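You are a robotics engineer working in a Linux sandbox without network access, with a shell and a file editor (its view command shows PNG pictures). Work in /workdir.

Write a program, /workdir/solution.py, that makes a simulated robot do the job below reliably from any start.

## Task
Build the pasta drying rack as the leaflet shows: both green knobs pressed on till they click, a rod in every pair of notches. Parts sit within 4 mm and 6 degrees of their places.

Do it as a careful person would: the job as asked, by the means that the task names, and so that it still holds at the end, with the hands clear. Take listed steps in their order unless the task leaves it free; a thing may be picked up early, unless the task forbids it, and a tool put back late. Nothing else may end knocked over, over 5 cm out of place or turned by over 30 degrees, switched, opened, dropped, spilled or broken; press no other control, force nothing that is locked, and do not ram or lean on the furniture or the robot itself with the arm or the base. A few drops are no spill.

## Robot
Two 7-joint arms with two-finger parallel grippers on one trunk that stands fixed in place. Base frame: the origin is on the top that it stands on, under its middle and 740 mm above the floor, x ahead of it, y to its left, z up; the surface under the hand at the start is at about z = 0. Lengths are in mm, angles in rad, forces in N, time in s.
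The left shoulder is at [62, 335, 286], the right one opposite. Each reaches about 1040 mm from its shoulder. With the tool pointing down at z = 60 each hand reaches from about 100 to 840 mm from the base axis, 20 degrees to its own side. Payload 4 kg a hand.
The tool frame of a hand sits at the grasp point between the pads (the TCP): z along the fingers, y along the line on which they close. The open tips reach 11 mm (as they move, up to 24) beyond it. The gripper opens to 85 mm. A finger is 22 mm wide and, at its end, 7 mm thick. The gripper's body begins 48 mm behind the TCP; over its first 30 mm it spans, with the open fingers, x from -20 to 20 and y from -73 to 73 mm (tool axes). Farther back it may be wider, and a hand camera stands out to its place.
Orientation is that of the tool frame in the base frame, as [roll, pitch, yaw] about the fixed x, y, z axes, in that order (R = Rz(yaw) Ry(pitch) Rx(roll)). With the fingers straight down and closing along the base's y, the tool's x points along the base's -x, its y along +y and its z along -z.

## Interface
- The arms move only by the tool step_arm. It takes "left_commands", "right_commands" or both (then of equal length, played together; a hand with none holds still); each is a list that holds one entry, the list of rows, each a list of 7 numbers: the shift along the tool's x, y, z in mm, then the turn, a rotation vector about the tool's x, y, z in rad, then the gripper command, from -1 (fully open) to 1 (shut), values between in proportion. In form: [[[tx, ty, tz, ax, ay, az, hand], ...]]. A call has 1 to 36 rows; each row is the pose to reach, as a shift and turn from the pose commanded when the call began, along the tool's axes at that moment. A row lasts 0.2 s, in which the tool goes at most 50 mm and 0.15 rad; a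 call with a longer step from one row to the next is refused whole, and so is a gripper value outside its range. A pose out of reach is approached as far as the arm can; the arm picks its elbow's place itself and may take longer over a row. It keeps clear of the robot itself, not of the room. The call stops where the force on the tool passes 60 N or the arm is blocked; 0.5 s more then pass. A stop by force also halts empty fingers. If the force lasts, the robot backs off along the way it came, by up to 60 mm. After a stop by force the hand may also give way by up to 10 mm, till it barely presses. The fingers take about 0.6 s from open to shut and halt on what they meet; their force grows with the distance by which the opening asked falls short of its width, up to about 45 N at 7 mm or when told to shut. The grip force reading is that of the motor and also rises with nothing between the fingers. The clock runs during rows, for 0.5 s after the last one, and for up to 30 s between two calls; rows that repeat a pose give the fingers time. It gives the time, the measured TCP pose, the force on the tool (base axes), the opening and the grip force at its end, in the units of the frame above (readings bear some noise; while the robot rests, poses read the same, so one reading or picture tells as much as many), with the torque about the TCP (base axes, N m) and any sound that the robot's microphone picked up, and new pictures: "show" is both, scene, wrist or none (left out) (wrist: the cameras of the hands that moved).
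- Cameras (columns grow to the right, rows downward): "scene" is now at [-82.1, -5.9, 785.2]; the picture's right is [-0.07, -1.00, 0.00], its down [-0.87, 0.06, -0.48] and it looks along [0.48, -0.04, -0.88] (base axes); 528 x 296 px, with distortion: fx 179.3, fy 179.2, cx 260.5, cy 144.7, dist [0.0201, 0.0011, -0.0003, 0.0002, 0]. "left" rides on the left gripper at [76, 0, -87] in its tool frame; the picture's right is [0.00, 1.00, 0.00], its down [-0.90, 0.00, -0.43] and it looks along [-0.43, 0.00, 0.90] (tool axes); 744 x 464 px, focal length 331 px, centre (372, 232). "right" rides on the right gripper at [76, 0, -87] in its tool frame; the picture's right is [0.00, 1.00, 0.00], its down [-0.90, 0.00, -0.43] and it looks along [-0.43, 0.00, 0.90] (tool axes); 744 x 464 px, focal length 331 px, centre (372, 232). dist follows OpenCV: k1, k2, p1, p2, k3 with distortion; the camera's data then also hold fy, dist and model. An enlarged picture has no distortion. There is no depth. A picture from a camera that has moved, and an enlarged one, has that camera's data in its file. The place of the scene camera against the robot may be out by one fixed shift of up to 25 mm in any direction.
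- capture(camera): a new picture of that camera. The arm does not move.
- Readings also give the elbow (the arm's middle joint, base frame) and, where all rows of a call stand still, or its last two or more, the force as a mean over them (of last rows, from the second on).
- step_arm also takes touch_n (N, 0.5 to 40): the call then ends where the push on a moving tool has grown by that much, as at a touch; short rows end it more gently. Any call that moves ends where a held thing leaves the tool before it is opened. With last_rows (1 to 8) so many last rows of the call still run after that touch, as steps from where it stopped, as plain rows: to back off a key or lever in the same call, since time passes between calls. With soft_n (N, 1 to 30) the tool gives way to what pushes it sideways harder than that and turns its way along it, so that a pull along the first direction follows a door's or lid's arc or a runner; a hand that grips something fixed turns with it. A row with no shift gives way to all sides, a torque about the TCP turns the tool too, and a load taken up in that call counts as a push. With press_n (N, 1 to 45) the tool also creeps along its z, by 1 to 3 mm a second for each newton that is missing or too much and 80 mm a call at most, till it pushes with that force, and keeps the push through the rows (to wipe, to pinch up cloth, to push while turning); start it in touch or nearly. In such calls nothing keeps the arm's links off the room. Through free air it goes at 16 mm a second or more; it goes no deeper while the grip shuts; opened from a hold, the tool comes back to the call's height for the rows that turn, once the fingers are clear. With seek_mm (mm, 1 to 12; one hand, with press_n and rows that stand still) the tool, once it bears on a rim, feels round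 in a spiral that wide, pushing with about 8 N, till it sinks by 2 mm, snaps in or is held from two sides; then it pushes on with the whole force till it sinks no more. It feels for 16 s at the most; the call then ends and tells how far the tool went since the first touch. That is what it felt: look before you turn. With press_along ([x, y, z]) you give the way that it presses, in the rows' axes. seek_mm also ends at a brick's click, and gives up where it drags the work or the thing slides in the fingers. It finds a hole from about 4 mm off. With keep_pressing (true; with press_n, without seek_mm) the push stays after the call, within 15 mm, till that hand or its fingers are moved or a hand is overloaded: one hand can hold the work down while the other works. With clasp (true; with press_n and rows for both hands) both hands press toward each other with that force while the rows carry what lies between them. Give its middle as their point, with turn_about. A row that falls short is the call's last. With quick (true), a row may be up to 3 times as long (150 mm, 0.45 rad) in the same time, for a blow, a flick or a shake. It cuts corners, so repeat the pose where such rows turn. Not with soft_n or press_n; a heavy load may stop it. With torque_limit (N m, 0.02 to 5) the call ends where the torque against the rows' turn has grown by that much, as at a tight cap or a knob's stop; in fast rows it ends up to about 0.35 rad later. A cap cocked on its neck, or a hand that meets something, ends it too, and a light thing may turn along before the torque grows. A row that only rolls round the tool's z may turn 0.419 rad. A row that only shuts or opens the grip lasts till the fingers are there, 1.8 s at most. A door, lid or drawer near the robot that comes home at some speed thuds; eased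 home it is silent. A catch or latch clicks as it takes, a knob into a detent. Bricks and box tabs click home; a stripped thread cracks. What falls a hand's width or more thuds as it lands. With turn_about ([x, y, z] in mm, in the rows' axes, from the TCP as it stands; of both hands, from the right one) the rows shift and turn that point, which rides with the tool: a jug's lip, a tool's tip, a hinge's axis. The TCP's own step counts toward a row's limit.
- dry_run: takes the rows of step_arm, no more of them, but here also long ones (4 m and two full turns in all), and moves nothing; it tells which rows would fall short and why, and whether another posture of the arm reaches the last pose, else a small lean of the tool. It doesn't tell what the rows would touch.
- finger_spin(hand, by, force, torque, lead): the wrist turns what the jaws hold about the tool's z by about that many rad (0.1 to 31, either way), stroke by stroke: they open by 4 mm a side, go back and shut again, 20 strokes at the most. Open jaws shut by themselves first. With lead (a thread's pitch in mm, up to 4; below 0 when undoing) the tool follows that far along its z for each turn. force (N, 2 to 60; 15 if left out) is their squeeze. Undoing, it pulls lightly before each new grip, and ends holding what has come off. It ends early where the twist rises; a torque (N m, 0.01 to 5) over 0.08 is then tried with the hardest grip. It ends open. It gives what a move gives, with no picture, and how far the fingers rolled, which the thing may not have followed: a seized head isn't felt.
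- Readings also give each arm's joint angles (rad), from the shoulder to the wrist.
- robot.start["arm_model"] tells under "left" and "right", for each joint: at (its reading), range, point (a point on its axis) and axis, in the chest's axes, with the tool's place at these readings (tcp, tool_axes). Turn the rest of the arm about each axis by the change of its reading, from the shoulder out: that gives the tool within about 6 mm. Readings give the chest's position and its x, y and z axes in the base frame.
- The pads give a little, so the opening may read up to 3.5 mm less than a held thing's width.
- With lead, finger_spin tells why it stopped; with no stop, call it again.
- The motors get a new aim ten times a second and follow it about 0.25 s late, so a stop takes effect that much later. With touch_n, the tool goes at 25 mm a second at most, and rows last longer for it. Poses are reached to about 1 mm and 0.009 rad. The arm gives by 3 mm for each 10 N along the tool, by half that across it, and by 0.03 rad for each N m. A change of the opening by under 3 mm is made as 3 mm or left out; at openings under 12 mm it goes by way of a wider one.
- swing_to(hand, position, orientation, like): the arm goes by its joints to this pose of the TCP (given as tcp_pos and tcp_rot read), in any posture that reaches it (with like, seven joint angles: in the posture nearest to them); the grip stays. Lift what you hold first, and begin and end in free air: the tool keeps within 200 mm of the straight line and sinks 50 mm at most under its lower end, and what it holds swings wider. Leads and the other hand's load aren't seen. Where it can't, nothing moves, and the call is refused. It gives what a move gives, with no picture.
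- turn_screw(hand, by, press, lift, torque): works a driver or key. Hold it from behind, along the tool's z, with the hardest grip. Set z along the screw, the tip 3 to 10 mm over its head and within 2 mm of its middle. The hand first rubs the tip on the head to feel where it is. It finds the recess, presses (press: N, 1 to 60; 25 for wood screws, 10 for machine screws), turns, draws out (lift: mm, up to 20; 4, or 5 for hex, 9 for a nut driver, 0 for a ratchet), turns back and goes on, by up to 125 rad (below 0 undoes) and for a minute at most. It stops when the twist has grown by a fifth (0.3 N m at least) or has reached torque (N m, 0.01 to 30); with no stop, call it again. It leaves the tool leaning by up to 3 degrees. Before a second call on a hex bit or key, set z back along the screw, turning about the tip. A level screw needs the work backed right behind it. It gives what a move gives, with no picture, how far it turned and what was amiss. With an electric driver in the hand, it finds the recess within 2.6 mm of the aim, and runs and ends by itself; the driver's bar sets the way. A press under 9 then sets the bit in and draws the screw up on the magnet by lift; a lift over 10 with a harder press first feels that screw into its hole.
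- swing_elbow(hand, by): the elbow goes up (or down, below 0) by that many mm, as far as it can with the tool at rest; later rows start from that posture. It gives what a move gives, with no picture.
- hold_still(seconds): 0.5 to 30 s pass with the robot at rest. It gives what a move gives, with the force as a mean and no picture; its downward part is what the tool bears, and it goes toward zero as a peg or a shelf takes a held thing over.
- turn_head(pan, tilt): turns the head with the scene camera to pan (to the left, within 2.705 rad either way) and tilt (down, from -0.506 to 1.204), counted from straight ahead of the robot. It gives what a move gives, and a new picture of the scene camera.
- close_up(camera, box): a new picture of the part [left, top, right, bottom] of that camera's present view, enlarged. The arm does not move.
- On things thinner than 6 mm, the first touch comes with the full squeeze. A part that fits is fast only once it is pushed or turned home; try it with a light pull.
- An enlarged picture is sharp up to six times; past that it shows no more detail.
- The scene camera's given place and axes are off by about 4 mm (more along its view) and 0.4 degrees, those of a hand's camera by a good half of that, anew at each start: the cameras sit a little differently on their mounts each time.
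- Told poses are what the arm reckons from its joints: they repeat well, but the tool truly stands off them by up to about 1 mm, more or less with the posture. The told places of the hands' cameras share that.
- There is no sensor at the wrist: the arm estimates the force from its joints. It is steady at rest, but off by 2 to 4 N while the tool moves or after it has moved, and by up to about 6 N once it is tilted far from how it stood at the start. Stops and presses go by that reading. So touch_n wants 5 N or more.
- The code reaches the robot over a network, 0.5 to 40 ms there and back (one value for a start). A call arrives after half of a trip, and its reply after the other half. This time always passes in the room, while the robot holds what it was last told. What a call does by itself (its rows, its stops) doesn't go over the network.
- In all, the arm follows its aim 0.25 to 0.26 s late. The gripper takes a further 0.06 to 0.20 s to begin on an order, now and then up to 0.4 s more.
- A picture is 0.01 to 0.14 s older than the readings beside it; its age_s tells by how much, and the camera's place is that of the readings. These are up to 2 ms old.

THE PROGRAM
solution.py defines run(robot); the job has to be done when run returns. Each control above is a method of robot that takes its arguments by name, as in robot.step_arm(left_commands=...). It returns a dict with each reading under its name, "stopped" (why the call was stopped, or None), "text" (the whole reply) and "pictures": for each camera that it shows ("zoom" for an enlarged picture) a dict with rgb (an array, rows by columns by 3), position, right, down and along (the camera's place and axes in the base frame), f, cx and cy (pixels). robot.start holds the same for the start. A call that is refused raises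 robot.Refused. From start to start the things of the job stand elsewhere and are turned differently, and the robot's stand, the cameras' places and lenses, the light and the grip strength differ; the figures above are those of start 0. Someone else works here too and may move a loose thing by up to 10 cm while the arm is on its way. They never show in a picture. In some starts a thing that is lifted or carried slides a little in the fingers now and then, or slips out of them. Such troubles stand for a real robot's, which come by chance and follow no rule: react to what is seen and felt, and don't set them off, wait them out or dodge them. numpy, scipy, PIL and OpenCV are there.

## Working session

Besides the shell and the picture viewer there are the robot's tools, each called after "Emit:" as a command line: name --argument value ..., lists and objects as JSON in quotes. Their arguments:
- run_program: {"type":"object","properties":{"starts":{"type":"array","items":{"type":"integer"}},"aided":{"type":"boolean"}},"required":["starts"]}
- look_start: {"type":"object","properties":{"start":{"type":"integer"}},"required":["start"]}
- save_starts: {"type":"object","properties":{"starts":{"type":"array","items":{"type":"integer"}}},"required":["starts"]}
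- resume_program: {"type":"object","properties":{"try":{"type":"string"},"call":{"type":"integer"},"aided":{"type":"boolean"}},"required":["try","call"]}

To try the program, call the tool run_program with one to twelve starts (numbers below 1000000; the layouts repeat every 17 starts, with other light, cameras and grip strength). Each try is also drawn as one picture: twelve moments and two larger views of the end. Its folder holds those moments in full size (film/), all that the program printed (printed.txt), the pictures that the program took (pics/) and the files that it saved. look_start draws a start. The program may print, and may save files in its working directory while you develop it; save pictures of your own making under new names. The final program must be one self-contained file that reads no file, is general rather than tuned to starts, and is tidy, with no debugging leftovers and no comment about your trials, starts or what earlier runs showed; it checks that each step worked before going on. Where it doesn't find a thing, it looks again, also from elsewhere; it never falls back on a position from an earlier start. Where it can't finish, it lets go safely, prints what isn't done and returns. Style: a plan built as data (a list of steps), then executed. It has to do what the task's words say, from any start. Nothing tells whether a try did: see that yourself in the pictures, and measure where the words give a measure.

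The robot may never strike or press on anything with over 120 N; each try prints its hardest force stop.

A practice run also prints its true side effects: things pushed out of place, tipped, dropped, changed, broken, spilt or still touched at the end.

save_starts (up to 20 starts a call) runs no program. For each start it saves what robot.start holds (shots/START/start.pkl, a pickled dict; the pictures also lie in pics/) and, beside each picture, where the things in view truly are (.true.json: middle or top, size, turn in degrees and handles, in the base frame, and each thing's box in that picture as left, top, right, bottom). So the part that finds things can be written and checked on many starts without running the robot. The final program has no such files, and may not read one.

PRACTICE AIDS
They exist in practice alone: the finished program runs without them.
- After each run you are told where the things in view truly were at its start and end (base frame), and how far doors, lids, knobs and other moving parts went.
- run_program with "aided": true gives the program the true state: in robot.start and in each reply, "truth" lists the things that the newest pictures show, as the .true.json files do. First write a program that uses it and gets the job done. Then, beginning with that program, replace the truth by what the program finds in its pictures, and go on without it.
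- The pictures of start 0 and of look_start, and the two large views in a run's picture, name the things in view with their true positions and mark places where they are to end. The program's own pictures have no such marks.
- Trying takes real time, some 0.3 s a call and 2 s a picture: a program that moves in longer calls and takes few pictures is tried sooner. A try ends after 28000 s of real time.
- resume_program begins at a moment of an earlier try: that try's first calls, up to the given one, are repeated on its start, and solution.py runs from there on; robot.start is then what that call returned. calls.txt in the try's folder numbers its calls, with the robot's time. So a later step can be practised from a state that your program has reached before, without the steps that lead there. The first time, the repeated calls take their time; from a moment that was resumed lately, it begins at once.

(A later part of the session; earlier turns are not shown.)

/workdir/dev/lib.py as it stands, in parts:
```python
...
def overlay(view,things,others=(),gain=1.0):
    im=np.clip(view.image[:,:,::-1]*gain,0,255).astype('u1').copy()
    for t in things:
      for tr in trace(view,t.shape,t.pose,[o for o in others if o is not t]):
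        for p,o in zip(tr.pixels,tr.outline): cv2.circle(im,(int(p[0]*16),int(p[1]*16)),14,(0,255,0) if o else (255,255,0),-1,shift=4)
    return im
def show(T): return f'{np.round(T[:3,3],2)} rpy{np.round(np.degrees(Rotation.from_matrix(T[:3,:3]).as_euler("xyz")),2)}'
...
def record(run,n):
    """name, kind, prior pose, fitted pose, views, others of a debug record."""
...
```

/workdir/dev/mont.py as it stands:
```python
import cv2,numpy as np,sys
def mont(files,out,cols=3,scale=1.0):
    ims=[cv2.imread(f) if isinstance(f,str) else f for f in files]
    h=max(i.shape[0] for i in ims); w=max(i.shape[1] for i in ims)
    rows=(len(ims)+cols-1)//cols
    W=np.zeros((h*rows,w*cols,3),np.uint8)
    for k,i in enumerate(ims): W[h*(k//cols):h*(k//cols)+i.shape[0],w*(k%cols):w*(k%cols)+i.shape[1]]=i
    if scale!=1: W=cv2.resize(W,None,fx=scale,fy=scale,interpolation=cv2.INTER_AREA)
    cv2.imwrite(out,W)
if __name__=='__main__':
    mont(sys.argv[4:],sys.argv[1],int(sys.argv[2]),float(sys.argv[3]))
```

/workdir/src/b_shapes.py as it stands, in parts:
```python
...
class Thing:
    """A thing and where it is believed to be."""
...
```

```bash
cd /workdir && cat dev/offlib.py dev/lg.sh dev/drops.py dev/picsat.py && bash dev/lg.sh 027_start107 600 1400 200 | head -120
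```

```text
# offline: survey -> things, cached
exec(open('/workdir/dev/lib.py').read())
def DEBUG(*a): pass
class Mock:
    Refused=RuntimeError
def builder_for(n,cache=True):
    d=glob.glob(f'/workdir/runs/01[567]_start{n}')[0]
    out,start=pickle.load(open(d+'/survey.pkl','rb'))
    r=Mock(); r.start=pickle.load(open(f'/workdir/shots/{n}/start.pkl','rb'))
    b=Builder(r)
    H={h.name:h for h in b.hands}
    for name,p,w,tb,q,oq in out: b.views.append(View(p,w,H[name].camera))
    f=f'/workdir/dev/cache_{n}.pkl'
    if cache and os.path.exists(f):
        things,cams=pickle.load(open(f,'rb'))
        b.things=[Thing(k,p) for k,p in things]; b.built={'base':[t for t in b.things if t.kind=='base'][0]}
        for h,c in zip(b.hands,cams): h.camera.correction=c
    else:
        assert b.find_base(); b.find_fixtures(); b.find_rack(); b.find_loose(False,0.55)
        pickle.dump(([(t.kind,t.pose) for t in b.things],[h.camera.correction for h in b.hands]),open(f,'wb'))
    return b
def why(b,hand,paths,opening,ignored):
    for p in paths:
        sp=carried(p,hand_spheres(opening)); r={t.kind+str(t.middle.round()):clearance(sp,[t]).round(1).tolist() for t in b.obstacles(*ignored) if clearance(sp,[t]).min()<14}
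        print('    room',r,'stands',clearance(sp,[],b.stands).min().round(),'low',lowest(sp).min().round(1),'slack',[hand.arm.solve(p,np.zeros(len(p)))[1].round(2).tolist()],b.postures(hand,p[None])[1])
def advance(b,k):
    for step in PLAN[:k]:
        t=min(b.loose(step.kind),key=lambda t:-t.pose[2,2]); t.pose=step.goal(b.built); b.built[step.name]=t
def from_state(run,name):
    s=pickle.load(open(f'/workdir/runs/{run}/{name}','rb')); n=int(run.split('start')[1])%17
    r=Mock(); r.start=pickle.load(open(f'/workdir/shots/{n}/start.pkl','rb')); r.start.update(s['readings'])
    b=Builder(r); b.things=[Thing(k,p) for k,p in s['things']]; b.built={k:b.things[i] for k,i in s['built'].items()}
    for h,(t,c) in zip(b.hands,s['cams']): h.camera.table,h.camera.correction=t,c
    for h,hs in zip(b.hands,s.get('hands',[])):
        h.opening=hs['opening']
        if hs['held'] is not None: h.held,h.grip,h.grasp=b.things[hs['held']],hs['grip'],Grasp(**hs['grasp']) if isinstance(hs['grasp'],dict) else None
    return b
def put(h,T,q):
    j,ok=h.arm.polish(T[None],np.array([q]),rounds=20); assert ok[0]
    h.readings[h.name+'_joint angles']=j[0].tolist(); h.readings[h.name+'_tcp_pos']=T[:3,3].tolist(); h.readings[h.name+'_tcp_rot']=Rotation.from_matrix(T[:3,:3]).as_euler('xyz').tolist(); h.aim=T
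def rpy(p,a): return pose(p,Rotation.from_euler('xyz',a,degrees=True).as_matrix())
def room_parts(b,hand,joints):
    other, things = b.other(hand), b.obstacles(hand.held)
    tools, points, _ = hand.arm.forward(joints)
    load, links = carried(tools, b.load(hand)), link_spheres(points)
    out={'stands':clearance(load,[],b.stands),'low':lowest(load)-8,'linkstand':clearance(links,[],np.r_[TRUNK,stand_spheres(other)])}
    for t in things:
        for nm,sp in (('load',load),('link',links)):
            c=clearance(sp,[t])
            if c.min()<30: out[nm+' '+t.kind+str(t.middle.round())]=c
    for k,v in out.items(): print('     ',k,v.round(0))
    print('      room',b.room(hand,joints).round(0))
def run_views(run,n0,n1,b):
    """non-zoom hand views between picture numbers"""
    d=f'/workdir/runs/{run}'; vs=[]
    for f in sorted(glob.glob(d+'/pics/*.json')):
        n,name=os.path.basename(f)[:-5].split('_')
        if name in HANDS and n0<=int(n)<=n1: vs.append(View(loadpic(f[:-5]+'.png'),24.5,b.hands[HANDS.index(name)].camera))
    return vs
from picsat import pics_between
def views_at(run,t0,t1,b):
    return [View(loadpic(f),24.5,b.hands[HANDS.index(f.split('_')[-1][:-4])].camera) for f in pics_between(run,t0,t1)]
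def set_bare(b): b.bare=cv2.erode(cv2.blur(Overview(b.views).slice("table", 0), (5, 5)), np.ones((25, 25)))
_bf=builder_for
def builder_for(n,cache=True):
    b=_bf(n,cache); set_bare(b); return b
def last_state(run,t):
    fs=sorted(glob.glob(f'/workdir/runs/{run}/state_*.pkl')); return [os.path.basename(f) for f in fs if int(f[-8:-4])<=t][-1]
def state(run,t):
    b=from_state(run,last_state(run,t))
    n=int(run.split('start')[1])%17; b.bare=_bf(n).views and None
    o=_bf(n); set_bare(o); b.bare=o.bare
    return b
def explain(b,thing,step=None):
    print('THING',thing.kind,show(thing.pose),'middle',thing.middle.round(1))
    H=HANDLING[thing.kind]
    for gi,g in enumerate(H.grasps+H.shifts):
        tools=[thing.pose@tw@g.tool for tw in H.symmetries]
        paths=np.array([way_in(t,thing.kind,a) for t in tools for a in (-50,50) if t[2,2]<-0.5 and abs(t[2,1])<0.55])
        if not len(paths): continue
        sp=carried(paths.reshape(-1,4,4),hand_spheres(g.opening))
        rooms={t.kind+str(t.middle.round().astype(int)):clearance(sp,[t]).reshape(len(paths),-1) for t in b.obstacles(thing)}
        rooms['stands']=clearance(sp,[],b.stands).reshape(len(paths),-1)
        rooms['floor']=lowest(sp).reshape(len(paths),-1)-min(thing.bottom,BOARD_TOP)-0.3
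        room=np.min([r.min(axis=1) for r in rooms.values()],axis=0); k=room.argmax()
        who=min(rooms,key=lambda n:rooms[n][k].min())
        reach=[float(b.postures(h,paths[room>0.5])[1].min().round(1)) if (room>0.5).any() else None for h in b.hands]
        fitc=[round(b.way_to_fit(h,step,thing,g,inverse(g.tool))[0],1) for h in b.hands] if step and g in H.grasps else ''
        print(f'  {gi:2d} {np.round(g.point,1)} d{g.depth:.1f} lean {g.lean:.2f} n {len(paths)} room {room[k]:.1f} {who} at {rooms[who][k].argmin()} reach {reach} fit {fitc}')
#!/bin/bash
# lg.sh run from to : log lines between robot times
awk -v a=${2:-0} -v b=${3:-99999} '{t=substr($0,2,6)+0; if(t>=a&&t<=b) print}' /workdir/runs/$1/log.txt | grep -v " sight \| again \|fit leaflet\|] things" | sed -e 's/ \+/ /g' -e 's/\[ /[/g' -e 's/ \]/]/g' -e 's/stopped in row . (\(left\|right\) hand): the force on the tool changed by as much as was asked.*/touch/' -e 's/spread \[[^]]*\]//' | cut -c1-${4:-230}


# practice only: opens the fingers on purpose while carrying
_D={'plan':None,'t0':None,'step':None}
_seize=Builder.seize; _carry=Builder.carry_out; _play=Hand.play; _insert=Builder.insert
def _carry_out(self,step):
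    if _D['plan'] is None:
        seed=int(abs(sum(self.hands[0].readings['arm_model']['left']['at'])+sum(self.hands[1].readings['arm_model']['right']['at']))*1e4+self.hands[0].camera.table.sum()*1e5); r=np.random.default_rng(seed)
        names=[s.name for s in PLAN]
        _D['plan']={names[i]:r.uniform(0.5,_DROP[1]) for i in r.choice(_DROP[2],_DROP[0],replace=False)}
        _log('DROP plan',_D['plan'])
    _D['step']=step.name; _D['t0']=None
    try: return _carry(self,step)
    finally: _D['t0']=None
def _insert2(self,hand,step):
    _D['t0']=_D['plan'].get(step.name)
    try: return _insert(self,hand,step)
    finally: _D['t0']=None
def _play2(self,rows,aim,**options):
    if self.held and _D['t0'] is not None and not options:
        if len(rows)*0.2>_D['t0']:
            k=int(_D['t0']/0.2); _D['t0']=None; del _D['plan'][_D['step']]
            rows=[list(r) for r in rows[:k+3]]; rows+=[list(rows[-1]) for _ in range(k+3-len(rows))]
            for r in rows[k:]: r[6]=1-2*(self.width+8)/85
            _play(self,rows,None); self.aim=self.pose; _log('DROPPED',_D['step'],_show(self.pose))
            _play(self,[self.row(self.aim)]*4,self.aim)
            return 'left the tool'
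        _D['t0']-=len(rows)*0.2
    return _play(self,rows,aim,**options)
Builder.carry_out=_carry_out; Builder.insert=_insert2; Hand.play=_play2
_DROP=[3,4.5,list(range(13))]
_CUT[:]=[12,2600]
import sys,glob,os,json,cv2,numpy as np
def pics_between(run,t0,t1):
    """files of the non-zoom captures between robot times"""
    d=f'/workdir/runs/{run}'; calls=[l.split() for l in open(d+'/calls.txt')]
    caps=[float(c[1]) for c in calls if c[3]=='capture']
    fs=[f for f in sorted(glob.glob(d+'/pics/*.png'),key=lambda f:int(os.path.basename(f).split('_')[0])) if f.endswith(('left.png','right.png')) and not os.path.basename(f).startswith('000')]
    assert len(fs)>=len(caps)-1,(len(fs),len(caps))
    return [f for f,t in zip(fs,caps) if t0<=t<=t1]
if __name__=='__main__':
    fs=pics_between(sys.argv[1],float(sys.argv[2]),float(sys.argv[3])); print([os.path.basename(f) for f in fs])
    ims=[cv2.resize(cv2.imread(f),(496,309)) for f in fs][:16]; ims+=[ims[0]*0]*(-len(ims)%4)
    cv2.imwrite('/tmp/m.png',np.vstack([np.hstack(ims[i:i+4]) for i in range(0,len(ims),4)]))
[621.8] fit inspect post 1 [225. -19.3 23.1] rpy[0.2 0.2 34.5] sup 0.94 fill 0.82 found 1575 miss 175 len 1104 #43 moved [-1.1 0.8 1.4] rpy[0.2 0.2 0.6]
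[621.8] fit inspect post 2 [400.7 98.2 22.6] rpy[-0.1 -0.1 33.9] sup 0.79 fill 0.79 found 1150 miss 387 len 969 #44 moved [0.3 0.5 1.] rpy[-0.1 -0.1 0.]
[621.8] fit inspect arm 1 [225.4 -19.8 222.4] rpy[1.1 0.4 124.2] sup 0.96 fill 0.91 found 4127 miss 358 len 2015 #45 moved [0.1 1. -0.7] rpy[1.1 0.4 0.3]
[621.8] fit inspect arm 2 [401.1 98. 222.4] rpy[-0.6 -0. 123.8] sup 0.92 fill 0.89 found 3882 miss 761 len 1999 #46 moved [-0.7 -0.7 -0.2] rpy[-0.6 -0. -0.]
[621.8] fit inspect tie bar [315.1 37.3 248.4] rpy[-0. -0. 33.] sup 0.19 fill 0.24 found 605 miss 2196 len 2299 #47 moved [0.4 -2.8 -0.4] rpy[-0. -0. -1.]
[621.8] fit inspect knob 1 [226.9 -18.4 261.6] rpy[-0.1 0. 33.8] sup 0.33 fill 0.00 found 120 miss 230 len 350 #48 moved [1. 0.5 0.] rpy[-0.1 0. -0.]
[621.8] fit inspect knob 2 [397.7 100.8 261.7] rpy[0.1 -0.1 33.9] sup 0.26 fill 0.00 found 105 miss 292 len 397 #49 moved [-0.6 3.5 0.6] rpy[0.1 -0.1 0.]
[621.8] fit inspect rod 1 [336.5 6.6 244.7] rpy[-0. -0.5 34.4] sup 0.17 fill 0.05 found 293 miss 1417 len 1710 #50 moved [1.1 -0. 0.2] rpy[-0. -0.5 0.6]
[621.8] fit inspect rod 2 [275.8 62.3 245.] rpy[0. -0.1 33.7] sup 0.20 fill 0.02 found 386 miss 1517 len 1903 #51 moved [-18.3 0.1 0.7] rpy[0. -0.1 -0.1]
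[621.8] fit inspect rod 3 [370.5 -11.9 244.3] rpy[-0. -0.5 34.] sup 0.23 fill 0.05 found 371 miss 1314 len 1684 #52 moved [19. 0.6 -0.4] rpy[-0. -0.5 0.2]
[621.8] fit inspect rod 4 [271.8 101.5 244.7] rpy[-0. 0. 33.8] sup 0.17 fill 0.03 found 324 miss 1664 len 1988 #53 moved [0.1 -0.2 0.6] rpy[-0. 0. -0.]
[621.8] fit inspect rod 5 [376.1 -50.2 244.1] rpy[0. -0.5 34.1] sup 0.20 fill 0.08 found 368 miss 1409 len 1777 #54 moved [2.3 0.7 -0.6] rpy[0. -0.5 0.3]
[621.8] fit inspect rod 6 [258.7 132.3 245.6] rpy[0. 0.9 33.9] sup 0.19 fill 0.01 found 301 miss 1406 len 1707 #55 moved [6.5 -2.3 1.6] rpy[0. 0.9 0.1]
[621.8] STEP tie bar cpu 155
[621.8] choice left cost 2.4 thing [317. 351. 14.] grasp (-60, 6) lean 0 tool [335.7 407.7 35.4] rpy[-180. -0.3 71.7] setdown False q [-0.38 0.14 0. 2.37 0.01 0.63 -0.87]
[661.2] fit examine bar [317.2 350.4 8.1] rpy[-0. -0.2 71.7] sup 1.00 fill 0.96 found 983 miss 8 len 741 #56 moved [-0.3 -0.4 -0.3] rpy[-0. 0.1 -0.]
[668.2] fit held bar (1) [317.3 350.3 8.6] rpy[0.1 -0.6 -108.3] sup 1.00 fill 0.93 found 221 miss 0 len 172 #57 moved [0.4 0.1 0.5] rpy[0. -1. 0.2] grip [-60.7 0.1 24.9] rpy[-180. 1. 179.8]
[670.0] reply left [336.3 407.6 96.3] rpy[179.9 -0.4 71.5] w 0.0 F [-0.6 0.2 -1.7] ['stopped in row 5 (left hand): the held thing left the tool; the commanded pose is now the measured one']
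[670.0] TROUBLE Trouble('the part has slipped out') ['_carry_out:2351', 'carry_out:2198', 'move:1106']
[750.5] fit inspect post 1 [225.2 -19.7 23.2] rpy[0. 0.3 36.1] sup 0.96 fill 0.83 found 1642 miss 145 len 1252 #58 moved [-1. 0.2 1.9] rpy[0. 0.3 2.3]
[750.5] fit inspect post 2 [400.9 98.7 22.7] rpy[-0.1 -0.1 34.] sup 0.79 fill 0.78 found 1161 miss 375 len 975 #59 moved [0.9 0.8 1.5] rpy[-0.1 -0.1 0.2]
[750.5] fit inspect arm 1 [225.2 -19.9 222.] rpy[1. 0.5 124.2] sup 0.95 fill 0.92 found 3946 miss 486 len 1998 #60 moved [-0.1 1.6 -1.2] rpy[1. 0.5 0.4]
[750.5] fit inspect arm 2 [401.5 98.1 221.8] rpy[-0.4 0.3 123.7] sup 0.91 fill 0.90 found 3883 miss 754 len 1989 #61 moved [-1.1 -0.4 -0.9] rpy[-0.4 0.3 -0.1]
[750.5] fit inspect tie bar [313.5 43.1 248.2] rpy[-0. 0.2 33.7] sup 0.14 fill 0.22 found 581 miss 2307 len 2133 #62 moved [1.8 2.6 -0.8] rpy[-0. 0.2 -0.4]
[750.5] fit inspect knob 1 [224.9 -20.2 261.5] rpy[0. -0.1 33.8] sup 0.25 fill 0.00 found 86 miss 246 len 333 #63 moved [-2. -0.1 -0.2] rpy[0. -0.1 0.]
[750.5] fit inspect knob 2 [400.3 100.4 260.9] rpy[0. -0.2 33.8] sup 0.27 fill 0.00 found 107 miss 295 len 402 #64 moved [0.8 1.4 -0.3] rpy[0. -0.2 -0.]
[750.5] fit inspect rod 1 [333.6 9.5 243.4] rpy[0. 0.2 33.9] sup 0.14 fill 0.08 found 240 miss 1479 len 1719 #65 moved [0.2 3.9 -0.8] rpy[0. 0.2 0.1]
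[750.5] fit inspect rod 2 [274. 61.3 244.8] rpy[0. -0.2 33.8] sup 0.20 fill 0.02 found 372 miss 1544 len 1916 #66 moved [-20.5 0.1 1.2] rpy[0. -0.2 -0.]
[750.5] fit inspect rod 3 [375.1 -9.1 243.9] rpy[0. -0.5 33.9] sup 0.25 fill 0.05 found 388 miss 1283 len 1671 #67 moved [24.2 0.4 -0.4] rpy[0. -0.5 0.2]
[750.5] fit inspect rod 4 [255.3 90.8 244.4] rpy[0. -0.1 33.7] sup 0.15 fill 0.03 found 291 miss 1701 len 1992 #68 moved [-19.6 0. 1.] rpy[0. -0.1 -0.1]
[750.5] fit inspect rod 5 [386.3 -44.6 242.8] rpy[-0. -0.1 33.4] sup 0.20 fill 0.09 found 352 miss 1345 len 1697 #69 moved [13.8 -0.4 -1.8] rpy[-0. -0.1 -0.4]
[750.5] fit inspect rod 6 [278.9 146. 244.7] rpy[0. 1. 33.9] sup 0.20 fill 0.02 found 323 miss 1400 len 1722 #70 moved [30.7 -2.2 1.5] rpy[0. 1. 0.1]
[750.5] STEP tie bar cpu 190
[750.5] choice left cost 2.4 thing [319. 357. 15.] grasp (-30, 6) lean 0.0 tool [328.4 385.5 35.3] rpy[180. -0.2 71.7] setdown False q [-0.31 0.11 0. 2.4 0. 0.63 -0.94]
[750.5] route left [[399.0, 90.0, 370.0], [321.0, 357.0, 255.0], [281.0, 401.0, 140.0]]
[790.5] fit examine bar [319.1 356.8 8.1] rpy[-0. 0. 71.6] sup 1.00 fill 0.99 found 1012 miss 2 len 793 #71 moved [-0.2 -0.1 -0.5] rpy[-0. 0.3 -0.]
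[797.4] fit held bar (1) [318.9 356.7 8.3] rpy[-0.1 -0.7 -108.2] sup 1.00 fill 1.00 found 265 miss 0 len 234 #72 moved [0.5 0. 0.3] rpy[-0. -1. 0.2] grip [-30.1 0. 26.3] rpy[180. 1. 179.8]
[799.1] route left [[329.0, 385.0, 97.0], [438.0, 393.0, 397.0], [165.0, -26.0, 331.0]]
[807.0] fit held bar (1) [139.9 -42.2 303.6] rpy[0.1 1.1 -146.] sup 1.00 fill 1.00 found 487 miss 0 len 416 #73 moved [-0. -0.1 -0.6] rpy[-0. 0.8 -0.2] grip [-30.1 -0. 26.9] rpy[180. 0.2 179.9]
[807.0] route left [[165.0, -26.0, 331.0], [260.0, -0.0, 377.0], [354.0, 33.0, 312.0]]
[811.0] fit held bar (1) [328.8 16.6 284.7] rpy[0. 0.1 -145.7] sup 1.00 fill 1.00 found 502 miss 1 len 420 #74 moved [-0. -0.1 -0.3] rpy[-0. 0.1 -0.] grip [-30.1 -0.1 27.2] rpy[180. 0.1 180.]
[811.0] fit mate post [226.2 -19.8 22.9] rpy[-0.1 0.1 34.] sup 0.88 fill 0.71 found 431 miss 45 len 261 #75 moved [0.7 -0.7 -0.3] rpy[-0.2 -0.3 -2.1]
[811.0] fit mate post [400.6 98.4 23.2] rpy[0.2 -0.1 33.9] sup 0.92 fill 0.74 found 314 miss 21 len 161 #76 moved [-0.4 0. 0.5] rpy[0.3 0. -0.1]
[815.5] insert tie bar short -2.0 rel [0.5 0.8 -2.] rpy[-0.1 0.1 0.1] F [0.5 1.3 4.1]
[819.9] fit inspect tie bar [313.8 38.6 247.5] rpy[0. 0.3 33.9] sup 0.99 fill 0.99 found 496 miss 3 len 471 #77 moved [-0.1 -0.7 -1.5] rpy[0. 0.3 0.1]
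[819.9] STEP knob 1 cpu 193
[819.9] choice left cost 1.3 thing [486. 224. 21.] grasp (0, 20) lean 0.0 tool [485.6 223.8 37.9] rpy[180. 0. 81.8] setdown False q [0.23 0.59 -0. 1.61 -0. 0.95 -1.66]
[819.9] route left [[338.0, 55.0, 358.0], [473.0, 225.0, 316.0], [535.0, 217.0, 143.0]]
[829.1] fit examine knob [485.8 223.4 7.6] rpy[-0.1 -0. -17.6] sup 0.99 fill 0.96 found 350 miss 5 len 355 #78 moved [0.2 -0.4 0.] rpy[-0.1 -0. -9.5]
[836.1] fit held knob (1) [485.8 223.1 7.7] rpy[0.2 0.2 -92.7] sup 1.00 fill 0.95 found 121 miss 0 len 121 #79 moved [0.7 -0.1 -0.3] rpy[0. 0.2 0.] grip [-0.7 -0.1 31.3] rpy[-180. -0.2 180.]
[837.6] route left [[486.0, 225.0, 74.0], [395.0, 47.0, 429.0], [177.0, -52.0, 341.0]]
[844.4] fit held knob (1) [176.3 -51.9 309.9] rpy[0.1 0.7 -146.] sup 1.00 fill 0.65 found 125 miss 0 len 125 #80 moved [-0.1 -0. 0.] rpy[-0. 0.4 -0.] grip [-0.6 -0.1 31.3] rpy[-180. -0.6 180.]
[846.0] reply left [226.7 -18.8 331.8] rpy[179.9 0.5 33.8] w 32.7 F [-1.6 -1.1 0.2] ['heard: thud']
[846.0] DROPPED knob 1 [226.7 -18.8 331.8] rpy[179.9 0.5 33.8]
[847.7] TROUBLE Trouble('the part has slipped out') ['_carry_out:2351', 'carry_out:2202', '_insert2:2355', 'insert:2122', 'sight:2098', 'travel:1417']
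[923.1] fit inspect post 1 [224.9 -19.6 22.7] rpy[0.1 0.4 34.6] sup 0.98 fill 0.83 found 1415 miss 65 len 1025 #81 moved [-1.4 0.8 1.2] rpy[0.1 0.4 0.7]
[923.1] fit inspect post 2 [400.6 98.7 21.7] rpy[0.1 -0.1 33.9] sup 0.92 fill 0.79 found 1248 miss 209 len 897 #82 moved [0.5 0.8 0.1] rpy[0.1 -0.1 -0.1]
[923.1] fit inspect arm 1 [225.5 -19.8 222.3] rpy[1.2 0.3 124.2] sup 0.96 fill 0.90 found 3762 miss 343 len 1894 #83 moved [-0.1 1.4 -0.4] rpy[1.2 0.3 0.2]
[923.1] fit inspect arm 2 [401.2 98. 222.2] rpy[-0.3 0. 123.8] sup 0.96 fill 0.88 found 3796 miss 497 len 1823 #84 moved [-0.4 -0.3 0.5] rpy[-0.3 0. -0.2]
[923.1] fit inspect tie bar [313.7 38.8 247.9] rpy[0.7 0.1 34.] sup 0.83 fill 0.84 found 2340 miss 441 len 2300 #85 moved [-0.4 -0.8 -0.3] rpy[0.7 0.1 0.1]
[923.1] fit inspect knob 1 [229.3 -15.6 261.6] rpy[-0. 0.2 33.9] sup 0.28 fill 0.00 found 95 miss 254 len 349 #86 moved [4.1 1.2 0.4] rpy[-0. 0.2 -0.1]
[923.1] fit inspect knob 2 [402.3 101.2 259.8] rpy[0. 0. 33.9] sup 0.25 fill 0.00 found 91 miss 292 len 383 #87 moved [2.9 1.6 -0.3] rpy[0. 0. -0.1]
[923.1] fit inspect rod 1 [335.1 6.6 245.1] rpy[0. -0.3 34.1] sup 0.17 fill 0.06 found 288 miss 1445 len 1733 #88 moved [-0.3 0.7 0.7] rpy[0. -0.3 0.3]
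[923.1] fit inspect rod 2 [276.4 62.8 244.6] rpy[0. -0.2 33.8] sup 0.18 fill 0.02 found 341 miss 1524 len 1865 #89 moved [-17.7 0.2 0.5] rpy[0. -0.2 -0.]
[923.1] fit inspect rod 3 [366. -15.8 243.9] rpy[0. 0. 33.8] sup 0.25 fill 0.06 found 389 miss 1318 len 1707 #90 moved [12.9 -0.1 -0.5] rpy[0. 0. 0.]
[923.1] fit inspect rod 4 [253.4 89.1 244.6] rpy[0. 0. 33.8] sup 0.18 fill 0.03 found 349 miss 1630 len 1979 #91 moved [-22.2 -0.2 0.6] rpy[0. 0. 0.]
[923.1] fit inspect rod 5 [374.7 -50.7 244.7] rpy[-0. -0.4 34.3] sup 0.21 fill 0.09 found 381 miss 1388 len 1769 #92 moved [0.7 1.1 0.1] rpy[-0. -0.4 0.5]
[923.1] fit inspect rod 6 [253.6 128.7 245.6] rpy[0. 0.7 33.9] sup 0.17 fill 0.01 found 268 miss 1466 len 1734 #93 moved [0. -2.5 1.8] rpy[0. 0.7 0.1]
[923.1] STEP knob 1 cpu 218
[923.1] choice left cost 2.6 thing [493. 114. 12.] grasp (0, 20) lean 0.0 tool [493.1 114.4 29.5] rpy[180. 0. 45.5] setdown False q [0.49 0.68 -0. 1.45 -0. 1.01 -1.28]
[923.1] route left [[400.0, 91.0, 370.0], [433.0, 129.0, 380.0], [529.0, 79.0, 135.0]]
[953.3] fit examine knob [492.9 114. -0.5] rpy[-0. 0. -13.6] sup 0.98 fill 0.68 found 342 miss 9 len 350 #94 moved [-0.1 -0.5 0.3] rpy[-0. 0. 0.8]
[960.3] fit held knob (1) [492.3 114.4 -0.4] rpy[0.1 0.5 -133.8] sup 0.98 fill 0.60 found 120 miss 3 len 124 #95 moved [0.5 -0.1 -0.2] rpy[0.2 0.5 0.] grip [-0.4 -0.1 29.9] rpy[-179.8 -0.5 180.]
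[961.7] route left [[493.0, 115.0, 65.0], [492.0, 114.0, 395.0], [177.0, -52.0, 339.0]]
[969.4] fit held knob (1) [177.2 -52.6 309.] rpy[0.2 -0.1 -146.] sup 1.00 fill 0.66 found 130 miss 0 len 130 #96 moved [0. 0.1 -0.] rpy[0.2 0.1 0.] grip [-0.5 -0. 29.9] rpy[-179.6 -0.6 180.]
[971.6] fit held knob (1) [226.9 -19.2 299.8] rpy[-0.2 0.2 -146.] sup 1.00 fill 0.69 found 167 miss 0 len 167 #97 moved [-0.1 -0. 0.1] rpy[-0.1 -0. 0.] grip [-0.4 -0. 29.8] rpy[-179.7 -0.5 180.]
[971.6] fit mate post [224.8 -19.7 22.] rpy[0.1 0.3 34.4] sup 0.90 fill 1.00 found 285 miss 31 len 195 #98 moved [-0.1 -0. -0.7] rpy[0. -0.1 -0.2]
[975.5] reply left [227. -19.9 290.7] rpy[-179.6 0.4 33.9] w 24.8 F [0.6 -0.3 0.4] ["touch
[975.5] insert knob 1 short 0.4 rel [0.4 0.8 0.4] rpy[-0.1 0.1 -0.] F [0.6 -0.3 0.4]
[977.6] reply left [227. -21. 289.3] rpy[179.9 0.4 33.9] w 24.8 F [0.1 0. 17.8] ['heard: snap']
[984.1] fit inspect knob 1 [226.3 -19.5 260.] rpy[-0.1 0.4 33.9] sup 1.00 fill 0.92 found 166 miss 0 len 166 #99 moved [-0.1 -0.2 -0.5] rpy[-0.1 0.4 -0.]
[984.1] STEP knob 2 cpu 220
[984.1] choice left cost 5.4 thing [158. -64. 12.] grasp (0, 19.5) lean -1.5699999999999998 tool [161. -62.4 30.2] rpy[180. 8.6 -152.] setdown True q [1.42 0.57 0. 1.69 0.18 0.94 1.13]
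[984.1] route left [[227.0, -21.0, 374.0], [222.0, -56.0, 425.0], [171.0, -114.0, 134.0]]
[997.4] fit examine knob [146.9 -70.2 9.5] rpy[-0. 81.4 28.6] sup 0.87 fill 0.60 found 398 miss 60 len 387 #100 moved [0.3 -0.3 0.5] rpy[-0.5 -0. 0.1]
[1006.0] fit held knob (1) [147.5 -69.7 8.7] rpy[2.7 79.5 30.8] sup 0.98 fill 0.84 found 169 miss 3 len 134 #101 moved [1.4 0.2 0.] rpy[0.3 -1.9 0.3] grip [19.9 0.2 19.6] rpy[-169.8 -88. 170.1]
[1007.4] route left [[162.0, -62.0, 66.0], [171.0, -93.0, 103.0], [256.0, -295.0, 212.0], [470.0, -180.0, 92.0]]
[1020.0] fit held knob (1) [470.8 -161.9 71.2] rpy[5.2 81.4 -85.] sup 0.97 fill 0.77 found 174 miss 5 len 141 #102 moved [-0.3 0. -0.1] rpy[0.2 0.1 0.7] grip [20. 0.2 19.4] rpy[-149.8 -87.8 150.3]
[1020.0] setdown [470. -162.1 9.8] rpy[0. 81.4 -90.]
[1026.3] STEP knob 2 cpu 226
[1026.3] choice right cost 4.6 thing [470. -175. 12.] grasp (0, 19.5) lean 0.82 tool [470. -193. 29.7] rpy[180. 34.4 -90.] setdown True q [-0.27 0.55 0. 2.08 -0.79 0.87 -0.67]
[1026.3] route left [[472.0, -172.0, 89.0], [411.0, -183.0, 359.0], [130.0, 670.0, 400.0]]
[1049.0] fit examine knob [470. -159.9 8.6] rpy[-0. 81.3 -91.4] sup 0.90 fill 0.69 found 316 miss 42 len 357 #103 moved [0.8 -0. -2.4] rpy[1.4 -0.1 -0.2]
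[1057.3] fit held knob (1) [469.4 -160.5 11.1] rpy[2. -81.6 86.7] sup 1.00 fill 0.59 found 110 miss 0 len 110 #104 moved [2.4 -0. 1.2] rpy[0.1 -0.5 -0.1] grip [-15.5 -0. 31.2] rpy[-179.8 47.5 -179.8]
[1058.6] route right [[469.0, -190.0, 63.0], [400.0, -252.0, 165.0], [476.0, -514.0, 92.0]]
[1065.1] fit held knob (1) [469.2 -524.7 58.7] rpy[0. 0.3 60.] sup 1.00 fill 0.99 found 110 miss 0 len 110 #105 moved [-0.2 -0.1 -0.4] rpy[-0.1 0. 0.2] grip [-15.6 -0.2 31.6] rpy[179.9 47.5 179.9]
[1065.1] setdown [470. -525. 0.] rpy[0. 0. 60.]
[1069.1] reply right [475.4 -513.9 32.9] rpy[-180. -47.7 -120.1] w 24.3 F [-0.5 0.3 2.6] ["touch
[1071.9] STEP knob 2 cpu 233
[1071.9] choice right cost 2.3 thing [470. -525. 13.] grasp (0, 20) lean 0.0 tool [470. -525. 30.3] rpy[-180. 0. -150.] setdown False q [-0.5 0.61 0. 1.59 -0. 0.94 -2.11]
[1071.9] route right [[498.0, -475.0, 73.0], [491.0, -552.0, 150.0], [495.0, -568.0, 135.0]]
[1080.0] fit examine knob [467.3 -524.8 0.] rpy[0. -0. 57.9] sup 0.99 fill 0.80 found 342 miss 7 len 349 #106 moved [-1.2 2.5 0.] rpy[0. -0. -2.1]
[1087.7] fit held knob (1) [467.1 -524.8 0.4] rpy[0.3 0.4 58.2] sup 0.97 fill 0.79 found 126 miss 5 len 131 #107 moved [-0.9 -0.1 0.2] rpy[-0.3 0.4 0.] grip [0.7 -0.1 29.6] rpy[179.7 -0.4 180.]
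[1089.0] route right [[467.0, -525.0, 65.0], [488.0, -276.0, 256.0], [351.0, 64.0, 338.0]]
[1096.0] fit held knob (12) [349.6 67.6 311.7] rpy[-12. -2. -146.2] sup 0.98 fill 0.81 found 100 miss 3 len 103 #108 moved [-0.3 -4.1 1.4] rpy[-11.8 -2.1 -0.] grip [0.9 -4.2 28.1] rpy[167.9 1.7 -180.]
[1098.8] fit held knob (1) [351.8 64.1 308.9] rpy[-3.1 2.7 -145.5] sup 1.00 fill 0.82 found 106 miss 0 len 106 #109 moved [0.2 -0.2 -0.9] rpy[-2.8 2.5 0.5] grip [0.7 -4.5 28.9] rpy[165.2 -0.9 -180.]
[1101.0] fit held knob (1) [401. 97.9 300.7] rpy[-1. 0.4 -146.] sup 1.00 fill 0.91 found 133 miss 0 len 133 #110 moved [-0. -0.1 -0.1] rpy[-0.8 0.6 0.1] grip [0.7 -4.6 29.] rpy[164.4 -1.4 -180.]
[1101.0] fit mate post [401.2 98.1 22.6] rpy[0. -0.1 34.3] sup 0.94 fill 0.93 found 432 miss 37 len 279 #111 moved [0.1 -0.8 0.9] rpy[-0.1 -0.1 0.4]
[1106.0] reply right [399.1 101.2 291.] rpy[164.6 1.4 33.6] w 23.5 F [-0.5 1. 2.] ["touch
[1106.0] insert knob 2 short 0.8 rel [-0.5 -0.5 0.8] rpy[-0.2 0. -0.] F [-0.5 1. 2.]
[1108.2] reply right [399. 102. 289.5] rpy[164.8 0.7 33.6] w 23.5 F [-1. 0.8 18.3] ['heard: snap']
[1115.0] fit inspect knob 2 [400.7 97.7 261.1] rpy[-0.3 0.1 34.4] sup 0.98 fill 0.98 found 170 miss 5 len 175 #112 moved [-0.1 0. 0.1] rpy[-0.3 0.1 0.5]
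[1115.0] STEP rod 1 cpu 235
[1115.0] choice right cost 6.3 thing [337. -296. 27.] grasp (-50, 0) lean 0.0 tool [351.1 -344.2 38.5] rpy[-180. 0.4 -73.4] setdown False q [-0.01 0.31 0. 2.09 -0.01 0.74 -1.26]
[1115.0] route right [[387.0, 121.0, 371.0], [475.0, -223.0, 242.0], [399.0, -331.0, 143.0]]
[1125.2] fit examine rod [337.2 -296.6 27.5] rpy[-0. 0.1 106.9] sup 0.97 fill 0.99 found 725 miss 25 len 750 #113 moved [-0.5 -0.3 1.] rpy[0. 0.5 0.3]
[1132.2] fit held rod (1) [337.7 -296.6 29.7] rpy[0.1 -0.4 106.9] sup 0.99 fill 1.00 found 158 miss 1 len 159 #114 moved [-0.4 -0.1 1.8] rpy[-0. -0.5 0.1] grip [-48.6 -0.1 10.] rpy[180. 0.5 179.9]
[1134.2] route right [[352.0, -344.0, 125.0], [325.0, -318.0, 300.0], [218.0, -72.0, 320.0]]
[1140.3] fit held rod (1) [178. -100. 308.1] rpy[-0.3 0.2 -146.2] sup 1.00 fill 1.00 found 351 miss 0 len 351 #115 moved [-0.1 -0. -1.7] rpy[-0. 0.1 -0.1] grip [-48.5 -0.1 11.7] rpy[-180. 0.4 -179.9]
[1140.3] route right [[218.0, -73.0, 320.0], [307.0, -23.0, 401.0], [376.0, 33.0, 296.0]]
```

```bash
cd /workdir && bash dev/lg.sh 027_start107 1400 3000 220 | grep -v "fit inspect\|route" | head -70; grep -n "def record\|def overlay" -A14 dev/lib.py | head -70
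```

```text
[1445.8] STEP rod 3 cpu 294
[1445.8] choice left cost 4.7 thing [314. -321. 32.] grasp (-50, 0) lean 0.0 tool [312.7 -271.2 43.2] rpy[180. 1.1 91.6] setdown False q [1.1 1. -0. 0.74 -0.01 1.38 -2.69]
[1475.0] fit examine rod [315.6 -320.7 31.5] rpy[-0. 1.1 91.8] sup 0.98 fill 0.99 found 751 miss 12 len 764 #157 moved [0.6 -1.5 -0.4] rpy[-0. -0. 0.3]
[1482.2] fit held rod (1) [315.6 -320.4 32.9] rpy[-0. -1.4 -88.1] sup 1.00 fill 1.00 found 169 miss 0 len 169 #158 moved [-0.2 0. 1.3] rpy[0. -0.5 0.] grip [-51. 0. 10.3] rpy[-180. 0.5 180.]
[1489.1] fit held rod (1) [196.3 -127.7 309.] rpy[0.1 -0.1 -146.4] sup 1.00 fill 1.00 found 353 miss 0 len 353 #159 moved [0. -0. -0.2] rpy[0. -0.2 0.] grip [-51. 0. 10.5] rpy[-180. 0.7 180.]
[1492.8] fit held rod (1) [354.1 -22.4 285.2] rpy[0.1 -0.1 -146.4] sup 1.00 fill 1.00 found 352 miss 0 len 352 #160 moved [-0.1 -0. 0.1] rpy[0. -0.1 -0.] grip [-50.9 -0. 10.5] rpy[-180. 0.7 180.]
[1492.8] fit mate arm [226.1 -19.2 222.6] rpy[0.3 0.1 124.2] sup 1.00 fill 0.92 found 1272 miss 57 len 630 #161 moved [-0.1 -0.9 -0.3] rpy[-0.7 0. 0.1]
[1492.8] fit mate arm [401. 98.1 222.7] rpy[0.1 0.1 123.8] sup 0.98 fill 0.75 found 1215 miss 31 len 582 #162 moved [0.3 0.1 0.6] rpy[0.4 0. 0.1]
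[1498.4] insert rod 3 short 2.4 rel [-0.4 1. 2.4] rpy[0.1 -0.2 -0.2] F [0.1 0.4 0.8]
[1503.0] STEP rod 4 cpu 297
[1503.0] choice left cost 7.9 thing [221. -340. 19.] grasp (-50, 0) lean 0.3 tool [233.7 -380.4 41.8] rpy[180. -19.1 -72.2] setdown False q [1.26 0.83 -0. 1.19 0. 0.79 -0.]
[1511.5] fit examine rod [223.9 -330.7 26.8] rpy[0. 0.5 106.9] sup 0.99 fill 1.00 found 713 miss 10 len 723 #164 moved [7.4 -5.9 8.2] rpy[0. -1.4 -0.9]
[1518.3] fit held rod (1) [223.8 -330.9 28.] rpy[-0.1 0. 106.7] sup 1.00 fill 1.00 found 180 miss 0 len 180 #165 moved [-0.5 -0.2 1.2] rpy[-0. -0.7 -0.1] grip [-45.8 -0.2 6.8] rpy[-180. 17.9 -179.9]
[1526.2] fit held rod (1) [113.6 -2.9 308.4] rpy[0. 0. -146.4] sup 1.00 fill 1.00 found 352 miss 0 len 352 #166 moved [-0.3 0. -0.7] rpy[0. -0. 0.] grip [-45.8 -0.2 7.5] rpy[-180. 17.9 -179.9]
[1529.3] fit held rod (1) [271.3 102.6 284.2] rpy[0. 0.2 -146.4] sup 1.00 fill 1.00 found 351 miss 0 len 351 #167 moved [0.1 -0. -0.2] rpy[-0. 0.1 -0.] grip [-45.9 -0.2 7.7] rpy[-180. 17.8 -179.9]
[1529.3] fit mate arm [226. -19.6 222.7] rpy[0.1 0.1 124.2] sup 0.99 fill 0.97 found 875 miss 20 len 538 #168 moved [-0.3 0.2 0.1] rpy[-0.2 -0. -0.]
[1529.3] fit mate arm [401.1 97.9 222.3] rpy[0.1 0.1 123.8] sup 0.98 fill 0.91 found 1183 miss 104 len 541 #169 moved [-0.3 -0. -0.4] rpy[0. -0.1 -0.]
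[1533.1] insert rod 4 short 2.2 rel [-0.3 -1.1 2.2] rpy[0.1 0.1 -0.3] F [0.5 0.9 3.]
[1537.7] STEP rod 5 cpu 301
[1537.7] choice left cost 9.1 thing [64. -221. 8.] grasp (-50, 0) lean 0 tool [112. -207.6 27.] rpy[-180. 0.8 15.5] setdown False q [1.48 0.61 -0. 1.61 -0.02 0.92 -1.74]
[1546.3] fit examine rod [65.1 -221. 7.6] rpy[0. -0.1 14.9] sup 0.85 fill 1.00 found 675 miss 121 len 796 #171 moved [1.6 -0.3 -0.3] rpy[0. -0.9 -0.7]
[1546.3] choice left cost 9.2 thing [181. -348. 19.] grasp (-70, 0) lean 0 tool [172.2 -278.7 40.6] rpy[-151.3 -3.4 105.2] setdown False q [1.19 1.1 0.5 0.86 -0.87 1.58 -2.59]
[1555.3] fit examine rod [185. -342.3 26.] rpy[0.1 -0.3 106.7] sup 0.96 fill 1.00 found 670 miss 27 len 696 #172 moved [4.5 -5.2 6.6] rpy[0.1 3.1 1.6]
[1562.4] fit held rod (1) [185.3 -341.9 26.9] rpy[-28.7 0.3 -73.3] sup 1.00 fill 1.00 found 149 miss 0 len 149 #173 moved [-0.2 -0. 0.9] rpy[0. -0.1 -0.] grip [-71.6 -0. 18.8] rpy[-180. 0.1 -180.]
[1570.5] fit held rod (1) [217.2 -157.3 309.3] rpy[-0.2 -0.2 -146.2] sup 0.99 fill 1.00 found 313 miss 2 len 316 #174 moved [0.1 -0. -0.3] rpy[-0. -0.1 -0.] grip [-71.8 -0.1 19.1] rpy[180. 0.3 -180.]
[1573.5] fit held rod (1) [374.6 -50.9 284.1] rpy[-0. 0.5 -146.3] sup 0.99 fill 1.00 found 307 miss 5 len 312 #175 moved [-0.1 -0.1 -0.6] rpy[-0. 0.3 -0.] grip [-71.7 -0.1 19.7] rpy[180. -0.1 -180.]
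[1573.5] fit mate arm [226.1 -19.7 222.5] rpy[0.5 0.2 124.] sup 1.00 fill 0.95 found 930 miss 37 len 472 #176 moved [-0.1 -0.1 -0.1] rpy[0.4 0.1 -0.2]
[1573.5] fit mate arm [401. 98. 222.7] rpy[0.3 0.2 123.8] sup 0.99 fill 0.94 found 858 miss 26 len 435 #177 moved [0.2 0.1 0.4] rpy[0.2 0.1 -0.]
[1579.0] insert rod 5 short 1.6 rel [0.1 0.6 1.6] rpy[-0. 0.5 -0.3] F [0.4 0.3 2.1]
[1583.5] STEP rod 6 cpu 306
[1583.5] choice left cost 7.0 thing [65. -221. 8.] grasp (-70, 0) lean 0 tool [132.7 -203. 27.5] rpy[-180. -0.1 14.9] setdown False q [1.45 0.6 -0. 1.62 0. 0.92 -1.71]
[1591.8] fit examine rod [65.1 -221.3 7.1] rpy[-0. 0.6 14.8] sup 0.82 fill 1.00 found 580 miss 132 len 712 #179 moved [-0.1 -0.3 -0.4] rpy[-0. 0.8 -0.]
[1597.4] reply left [132.3 -202.5 32.4] rpy[179.4 0.6 14.6] w 25.1 F [-0.1 0.3 0.6] ["touch
[1602.7] TROUBLE Trouble("the rod wasn't caught") ['_carry_out:2351', 'carry_out:2195', 'seize:2045']
[1680.6] STEP rod 6 cpu 328
[1680.6] choice left cost 7.4 thing [64. -222. 6.] grasp (-70, 0) lean 0 tool [130.8 -201.6 25.3] rpy[180. 0.5 16.6] setdown False q [1.44 0.6 -0. 1.63 -0.01 0.91 -1.73]
[1708.2] fit examine rod [64.8 -220.5 7.8] rpy[-0. 0.4 16.2] sup 0.84 fill 1.00 found 608 miss 117 len 725 #193 moved [1.5 0.7 1.6] rpy[0. -0.2 -0.4]
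[1719.3] TROUBLE Trouble("the rod wasn't caught") ['_carry_out:2351', 'carry_out:2195', 'seize:2045']
[1793.6] STEP rod 6 cpu 349
[1793.6] choice left cost 8.0 thing [62. -216. 9.] grasp (-70, 0) lean 0 tool [129.2 -196.7 28.5] rpy[180. 0. 16.3] setdown False q [1.45 0.59 -0. 1.64 -0. 0.91 -1.74]
[1820.3] fit examine rod [63.5 -216.1 11.9] rpy[0. 0.2 16.5] sup 0.84 fill 1.00 found 603 miss 108 len 711 #207 moved [1.5 -0.2 3.1] rpy[0. 0.2 0.2]
[1831.2] TROUBLE Trouble("the rod wasn't caught") ['_carry_out:2351', 'carry_out:2195', 'seize:2045']
[1909.0] STEP rod 6 cpu 369
[1909.0] choice left cost 10.9 thing [64. -225. 8.] grasp (-70, 0) lean 0 tool [130.9 -204.2 27.3] rpy[-180. 0.7 17.6] setdown False q [1.44 0.6 -0. 1.62 -0.01 0.92 -1.74]
[1934.9] fit examine rod [65.3 -225.6 6.3] rpy[-0. 0.2 16.8] sup 0.81 fill 1.00 found 591 miss 137 len 728 #221 moved [1.3 -0.6 -2.] rpy[0. -0.5 -0.8]
[1940.5] reply left [132.2 -204.9 32.7] rpy[-179.9 0.3 16.8] w 24.0 F [-0.1 0. 0.4] ["touch
[1945.9] TROUBLE Trouble("the rod wasn't caught") ['_carry_out:2351', 'carry_out:2195', 'seize:2045']
[2022.5] STEP rod 6 cpu 390
[2022.5] choice left cost 9.2 thing [63. -222. 9.] grasp (-70, 0) lean 0 tool [130.6 -201.1 27.7] rpy[180. 0.5 17.1] setdown False q [1.45 0.6 -0. 1.63 -0.01 0.91 -1.74]
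[2049.4] fit examine rod [64.9 -221.9 7.8] rpy[-0. 0.6 16.6] sup 0.77 fill 1.00 found 552 miss 168 len 720 #235 moved [1.3 -0.5 -0.7] rpy[0. 0. -0.5]
[2060.0] TROUBLE Trouble("the rod wasn't caught") ['_carry_out:2351', 'carry_out:2195', 'seize:2045']
[2140.5] STEP rod 6 cpu 410
[2140.5] choice left cost 12.9 thing [64. -224. 7.] grasp (-50, 0) lean -0.3 tool [118.4 -207.3 27.7] rpy[-180. 17.6 17.3] setdown False q [1.23 0.81 -0. 1.26 -0.35 1.1 -1.37]
[2167.8] fit examine rod [65.3 -224. 7.1] rpy[0. 0.1 17.2] sup 0.81 fill 1.00 found 562 miss 129 len 690 #249 moved [1.1 -0.1 0.4] rpy[0. -0.3 -0.1]
[2174.2] reply left [121.4 -207.6 34.7] rpy[-179.9 17.2 17.3] w 23.5 F [1.3 1.6 0.6] ["touch
[2179.5] TROUBLE Trouble("the rod wasn't caught") ['_carry_out:2351', 'carry_out:2195', 'seize:2045']
[2179.5] END cpu 412.51895432
6:def overlay(view,things,others=(),gain=1.0):
7-    im=np.clip(view.image[:,:,::-1]*gain,0,255).astype('u1').copy()
8-    for t in things:
9-      for tr in trace(view,t.shape,t.pose,[o for o in others if o is not t]):
10-        for p,o in zip(tr.pixels,tr.outline): cv2.circle(im,(int(p[0]*16),int(p[1]*16)),14,(0,255,0) if o else (255,255,0),-1,shift=4)
11-    return im
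12-def show(T): return f'{np.round(T[:3,3],2)} rpy{np.round(np.degrees(Rotation.from_matrix(T[:3,:3]).as_euler("xyz")),2)}'
13-def showfit(f): return f'{show(f.pose)} sup {f.support:.2f} ev {f.evidence:.0f} fill {f.fill:.2f} len {f.length:.0f}'
14-def loadpic(path):
15-    p=json.load(open(path[:-4]+'.json')); p['rgb']=cv2.imread(path)[:,:,::-1].copy(); return p
16-def survey_views(n):
17-    d=glob.glob(f'/workdir/runs/01[567]_start{n}')[0]
18-    out,start=pickle.load(open(d+'/survey.pkl','rb')); vs=[]; cams={}
19-    for name,p,w,tb,q,oq in out:
20-        v=View(p,w,cams.setdefault(name,Camera(tb))); v.name=name; vs.append(v)
--
27:def record(run,n):
28-    """name, kind, prior pose, fitted pose, views, others of a debug record."""
29-    d=f'/workdir/runs/{run}'
30-    if run not in _PICS: _PICS[run]=[(f[:-5]+'.png',json.load(open(f))) for f in sorted(glob.glob(d+'/pics/*.json')) if 'true' not in f]
31-    name,kind,p0,p1,slim,others=pickle.load(open(f'{d}/o{n:03d}.pkl','rb')); views=[]
32-    for s in slim:
33-        if 'file' in s: f=s['file']
34-        else: f=[f for f,j in _PICS[run] if np.allclose(j['position'],s['told'][:3,3],atol=0.01) and abs(j['f']-s['focal'])<0.01 and abs(j['cx']-0.5-s['centre'][0])<0.01 and abs(j['cy']-0.5-s['centre'][1])<0.01 and np.allclose(j['right'],s['told'][:3,0],atol=2e-4)][0]
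35-        v=View(loadpic(f),s.get('width',24.5),Camera(*s['source'])); v.table=s['table']; v.load=[Thing(k,p) for k,p in s['load']]; v.file=f; views.append(v)
36-    return name,kind,p0,p1,views,[Thing(k,p) for k,p in others]
```

```bash
cd /workdir && cat > /tmp/a.py <<'E'
__name__='x'
exec(open('/workdir/dev/offlib.py').read())
name,kind,p0,p1,views,others=record('027_start107',179)
print(name,show(p0),show(p1),[ (v.file,show(v.camera)) for v in views])
ims=[overlay(v,[Thing(kind,p1)],others) for v in views]
cv2.imwrite('/tmp/m.png',np.hstack(ims))
E
python3 /tmp/a.py
```

```text
examine rod [  65.09 -220.99    7.56] rpy[ 0.   -0.12 14.87] [  65.12 -221.32    7.14] rpy[-0.    0.64 14.84] [('/workdir/runs/027_start107/pics/1045_left.png', '[ 191.99 -135.8   218.32] rpy[154.75  -0.06 -74.91]'), ('/workdir/runs/027_start107/pics/1048_left.png', '[ 204.5  -184.1   208.82] rpy[154.76  -0.06 -74.9 ]')]
```

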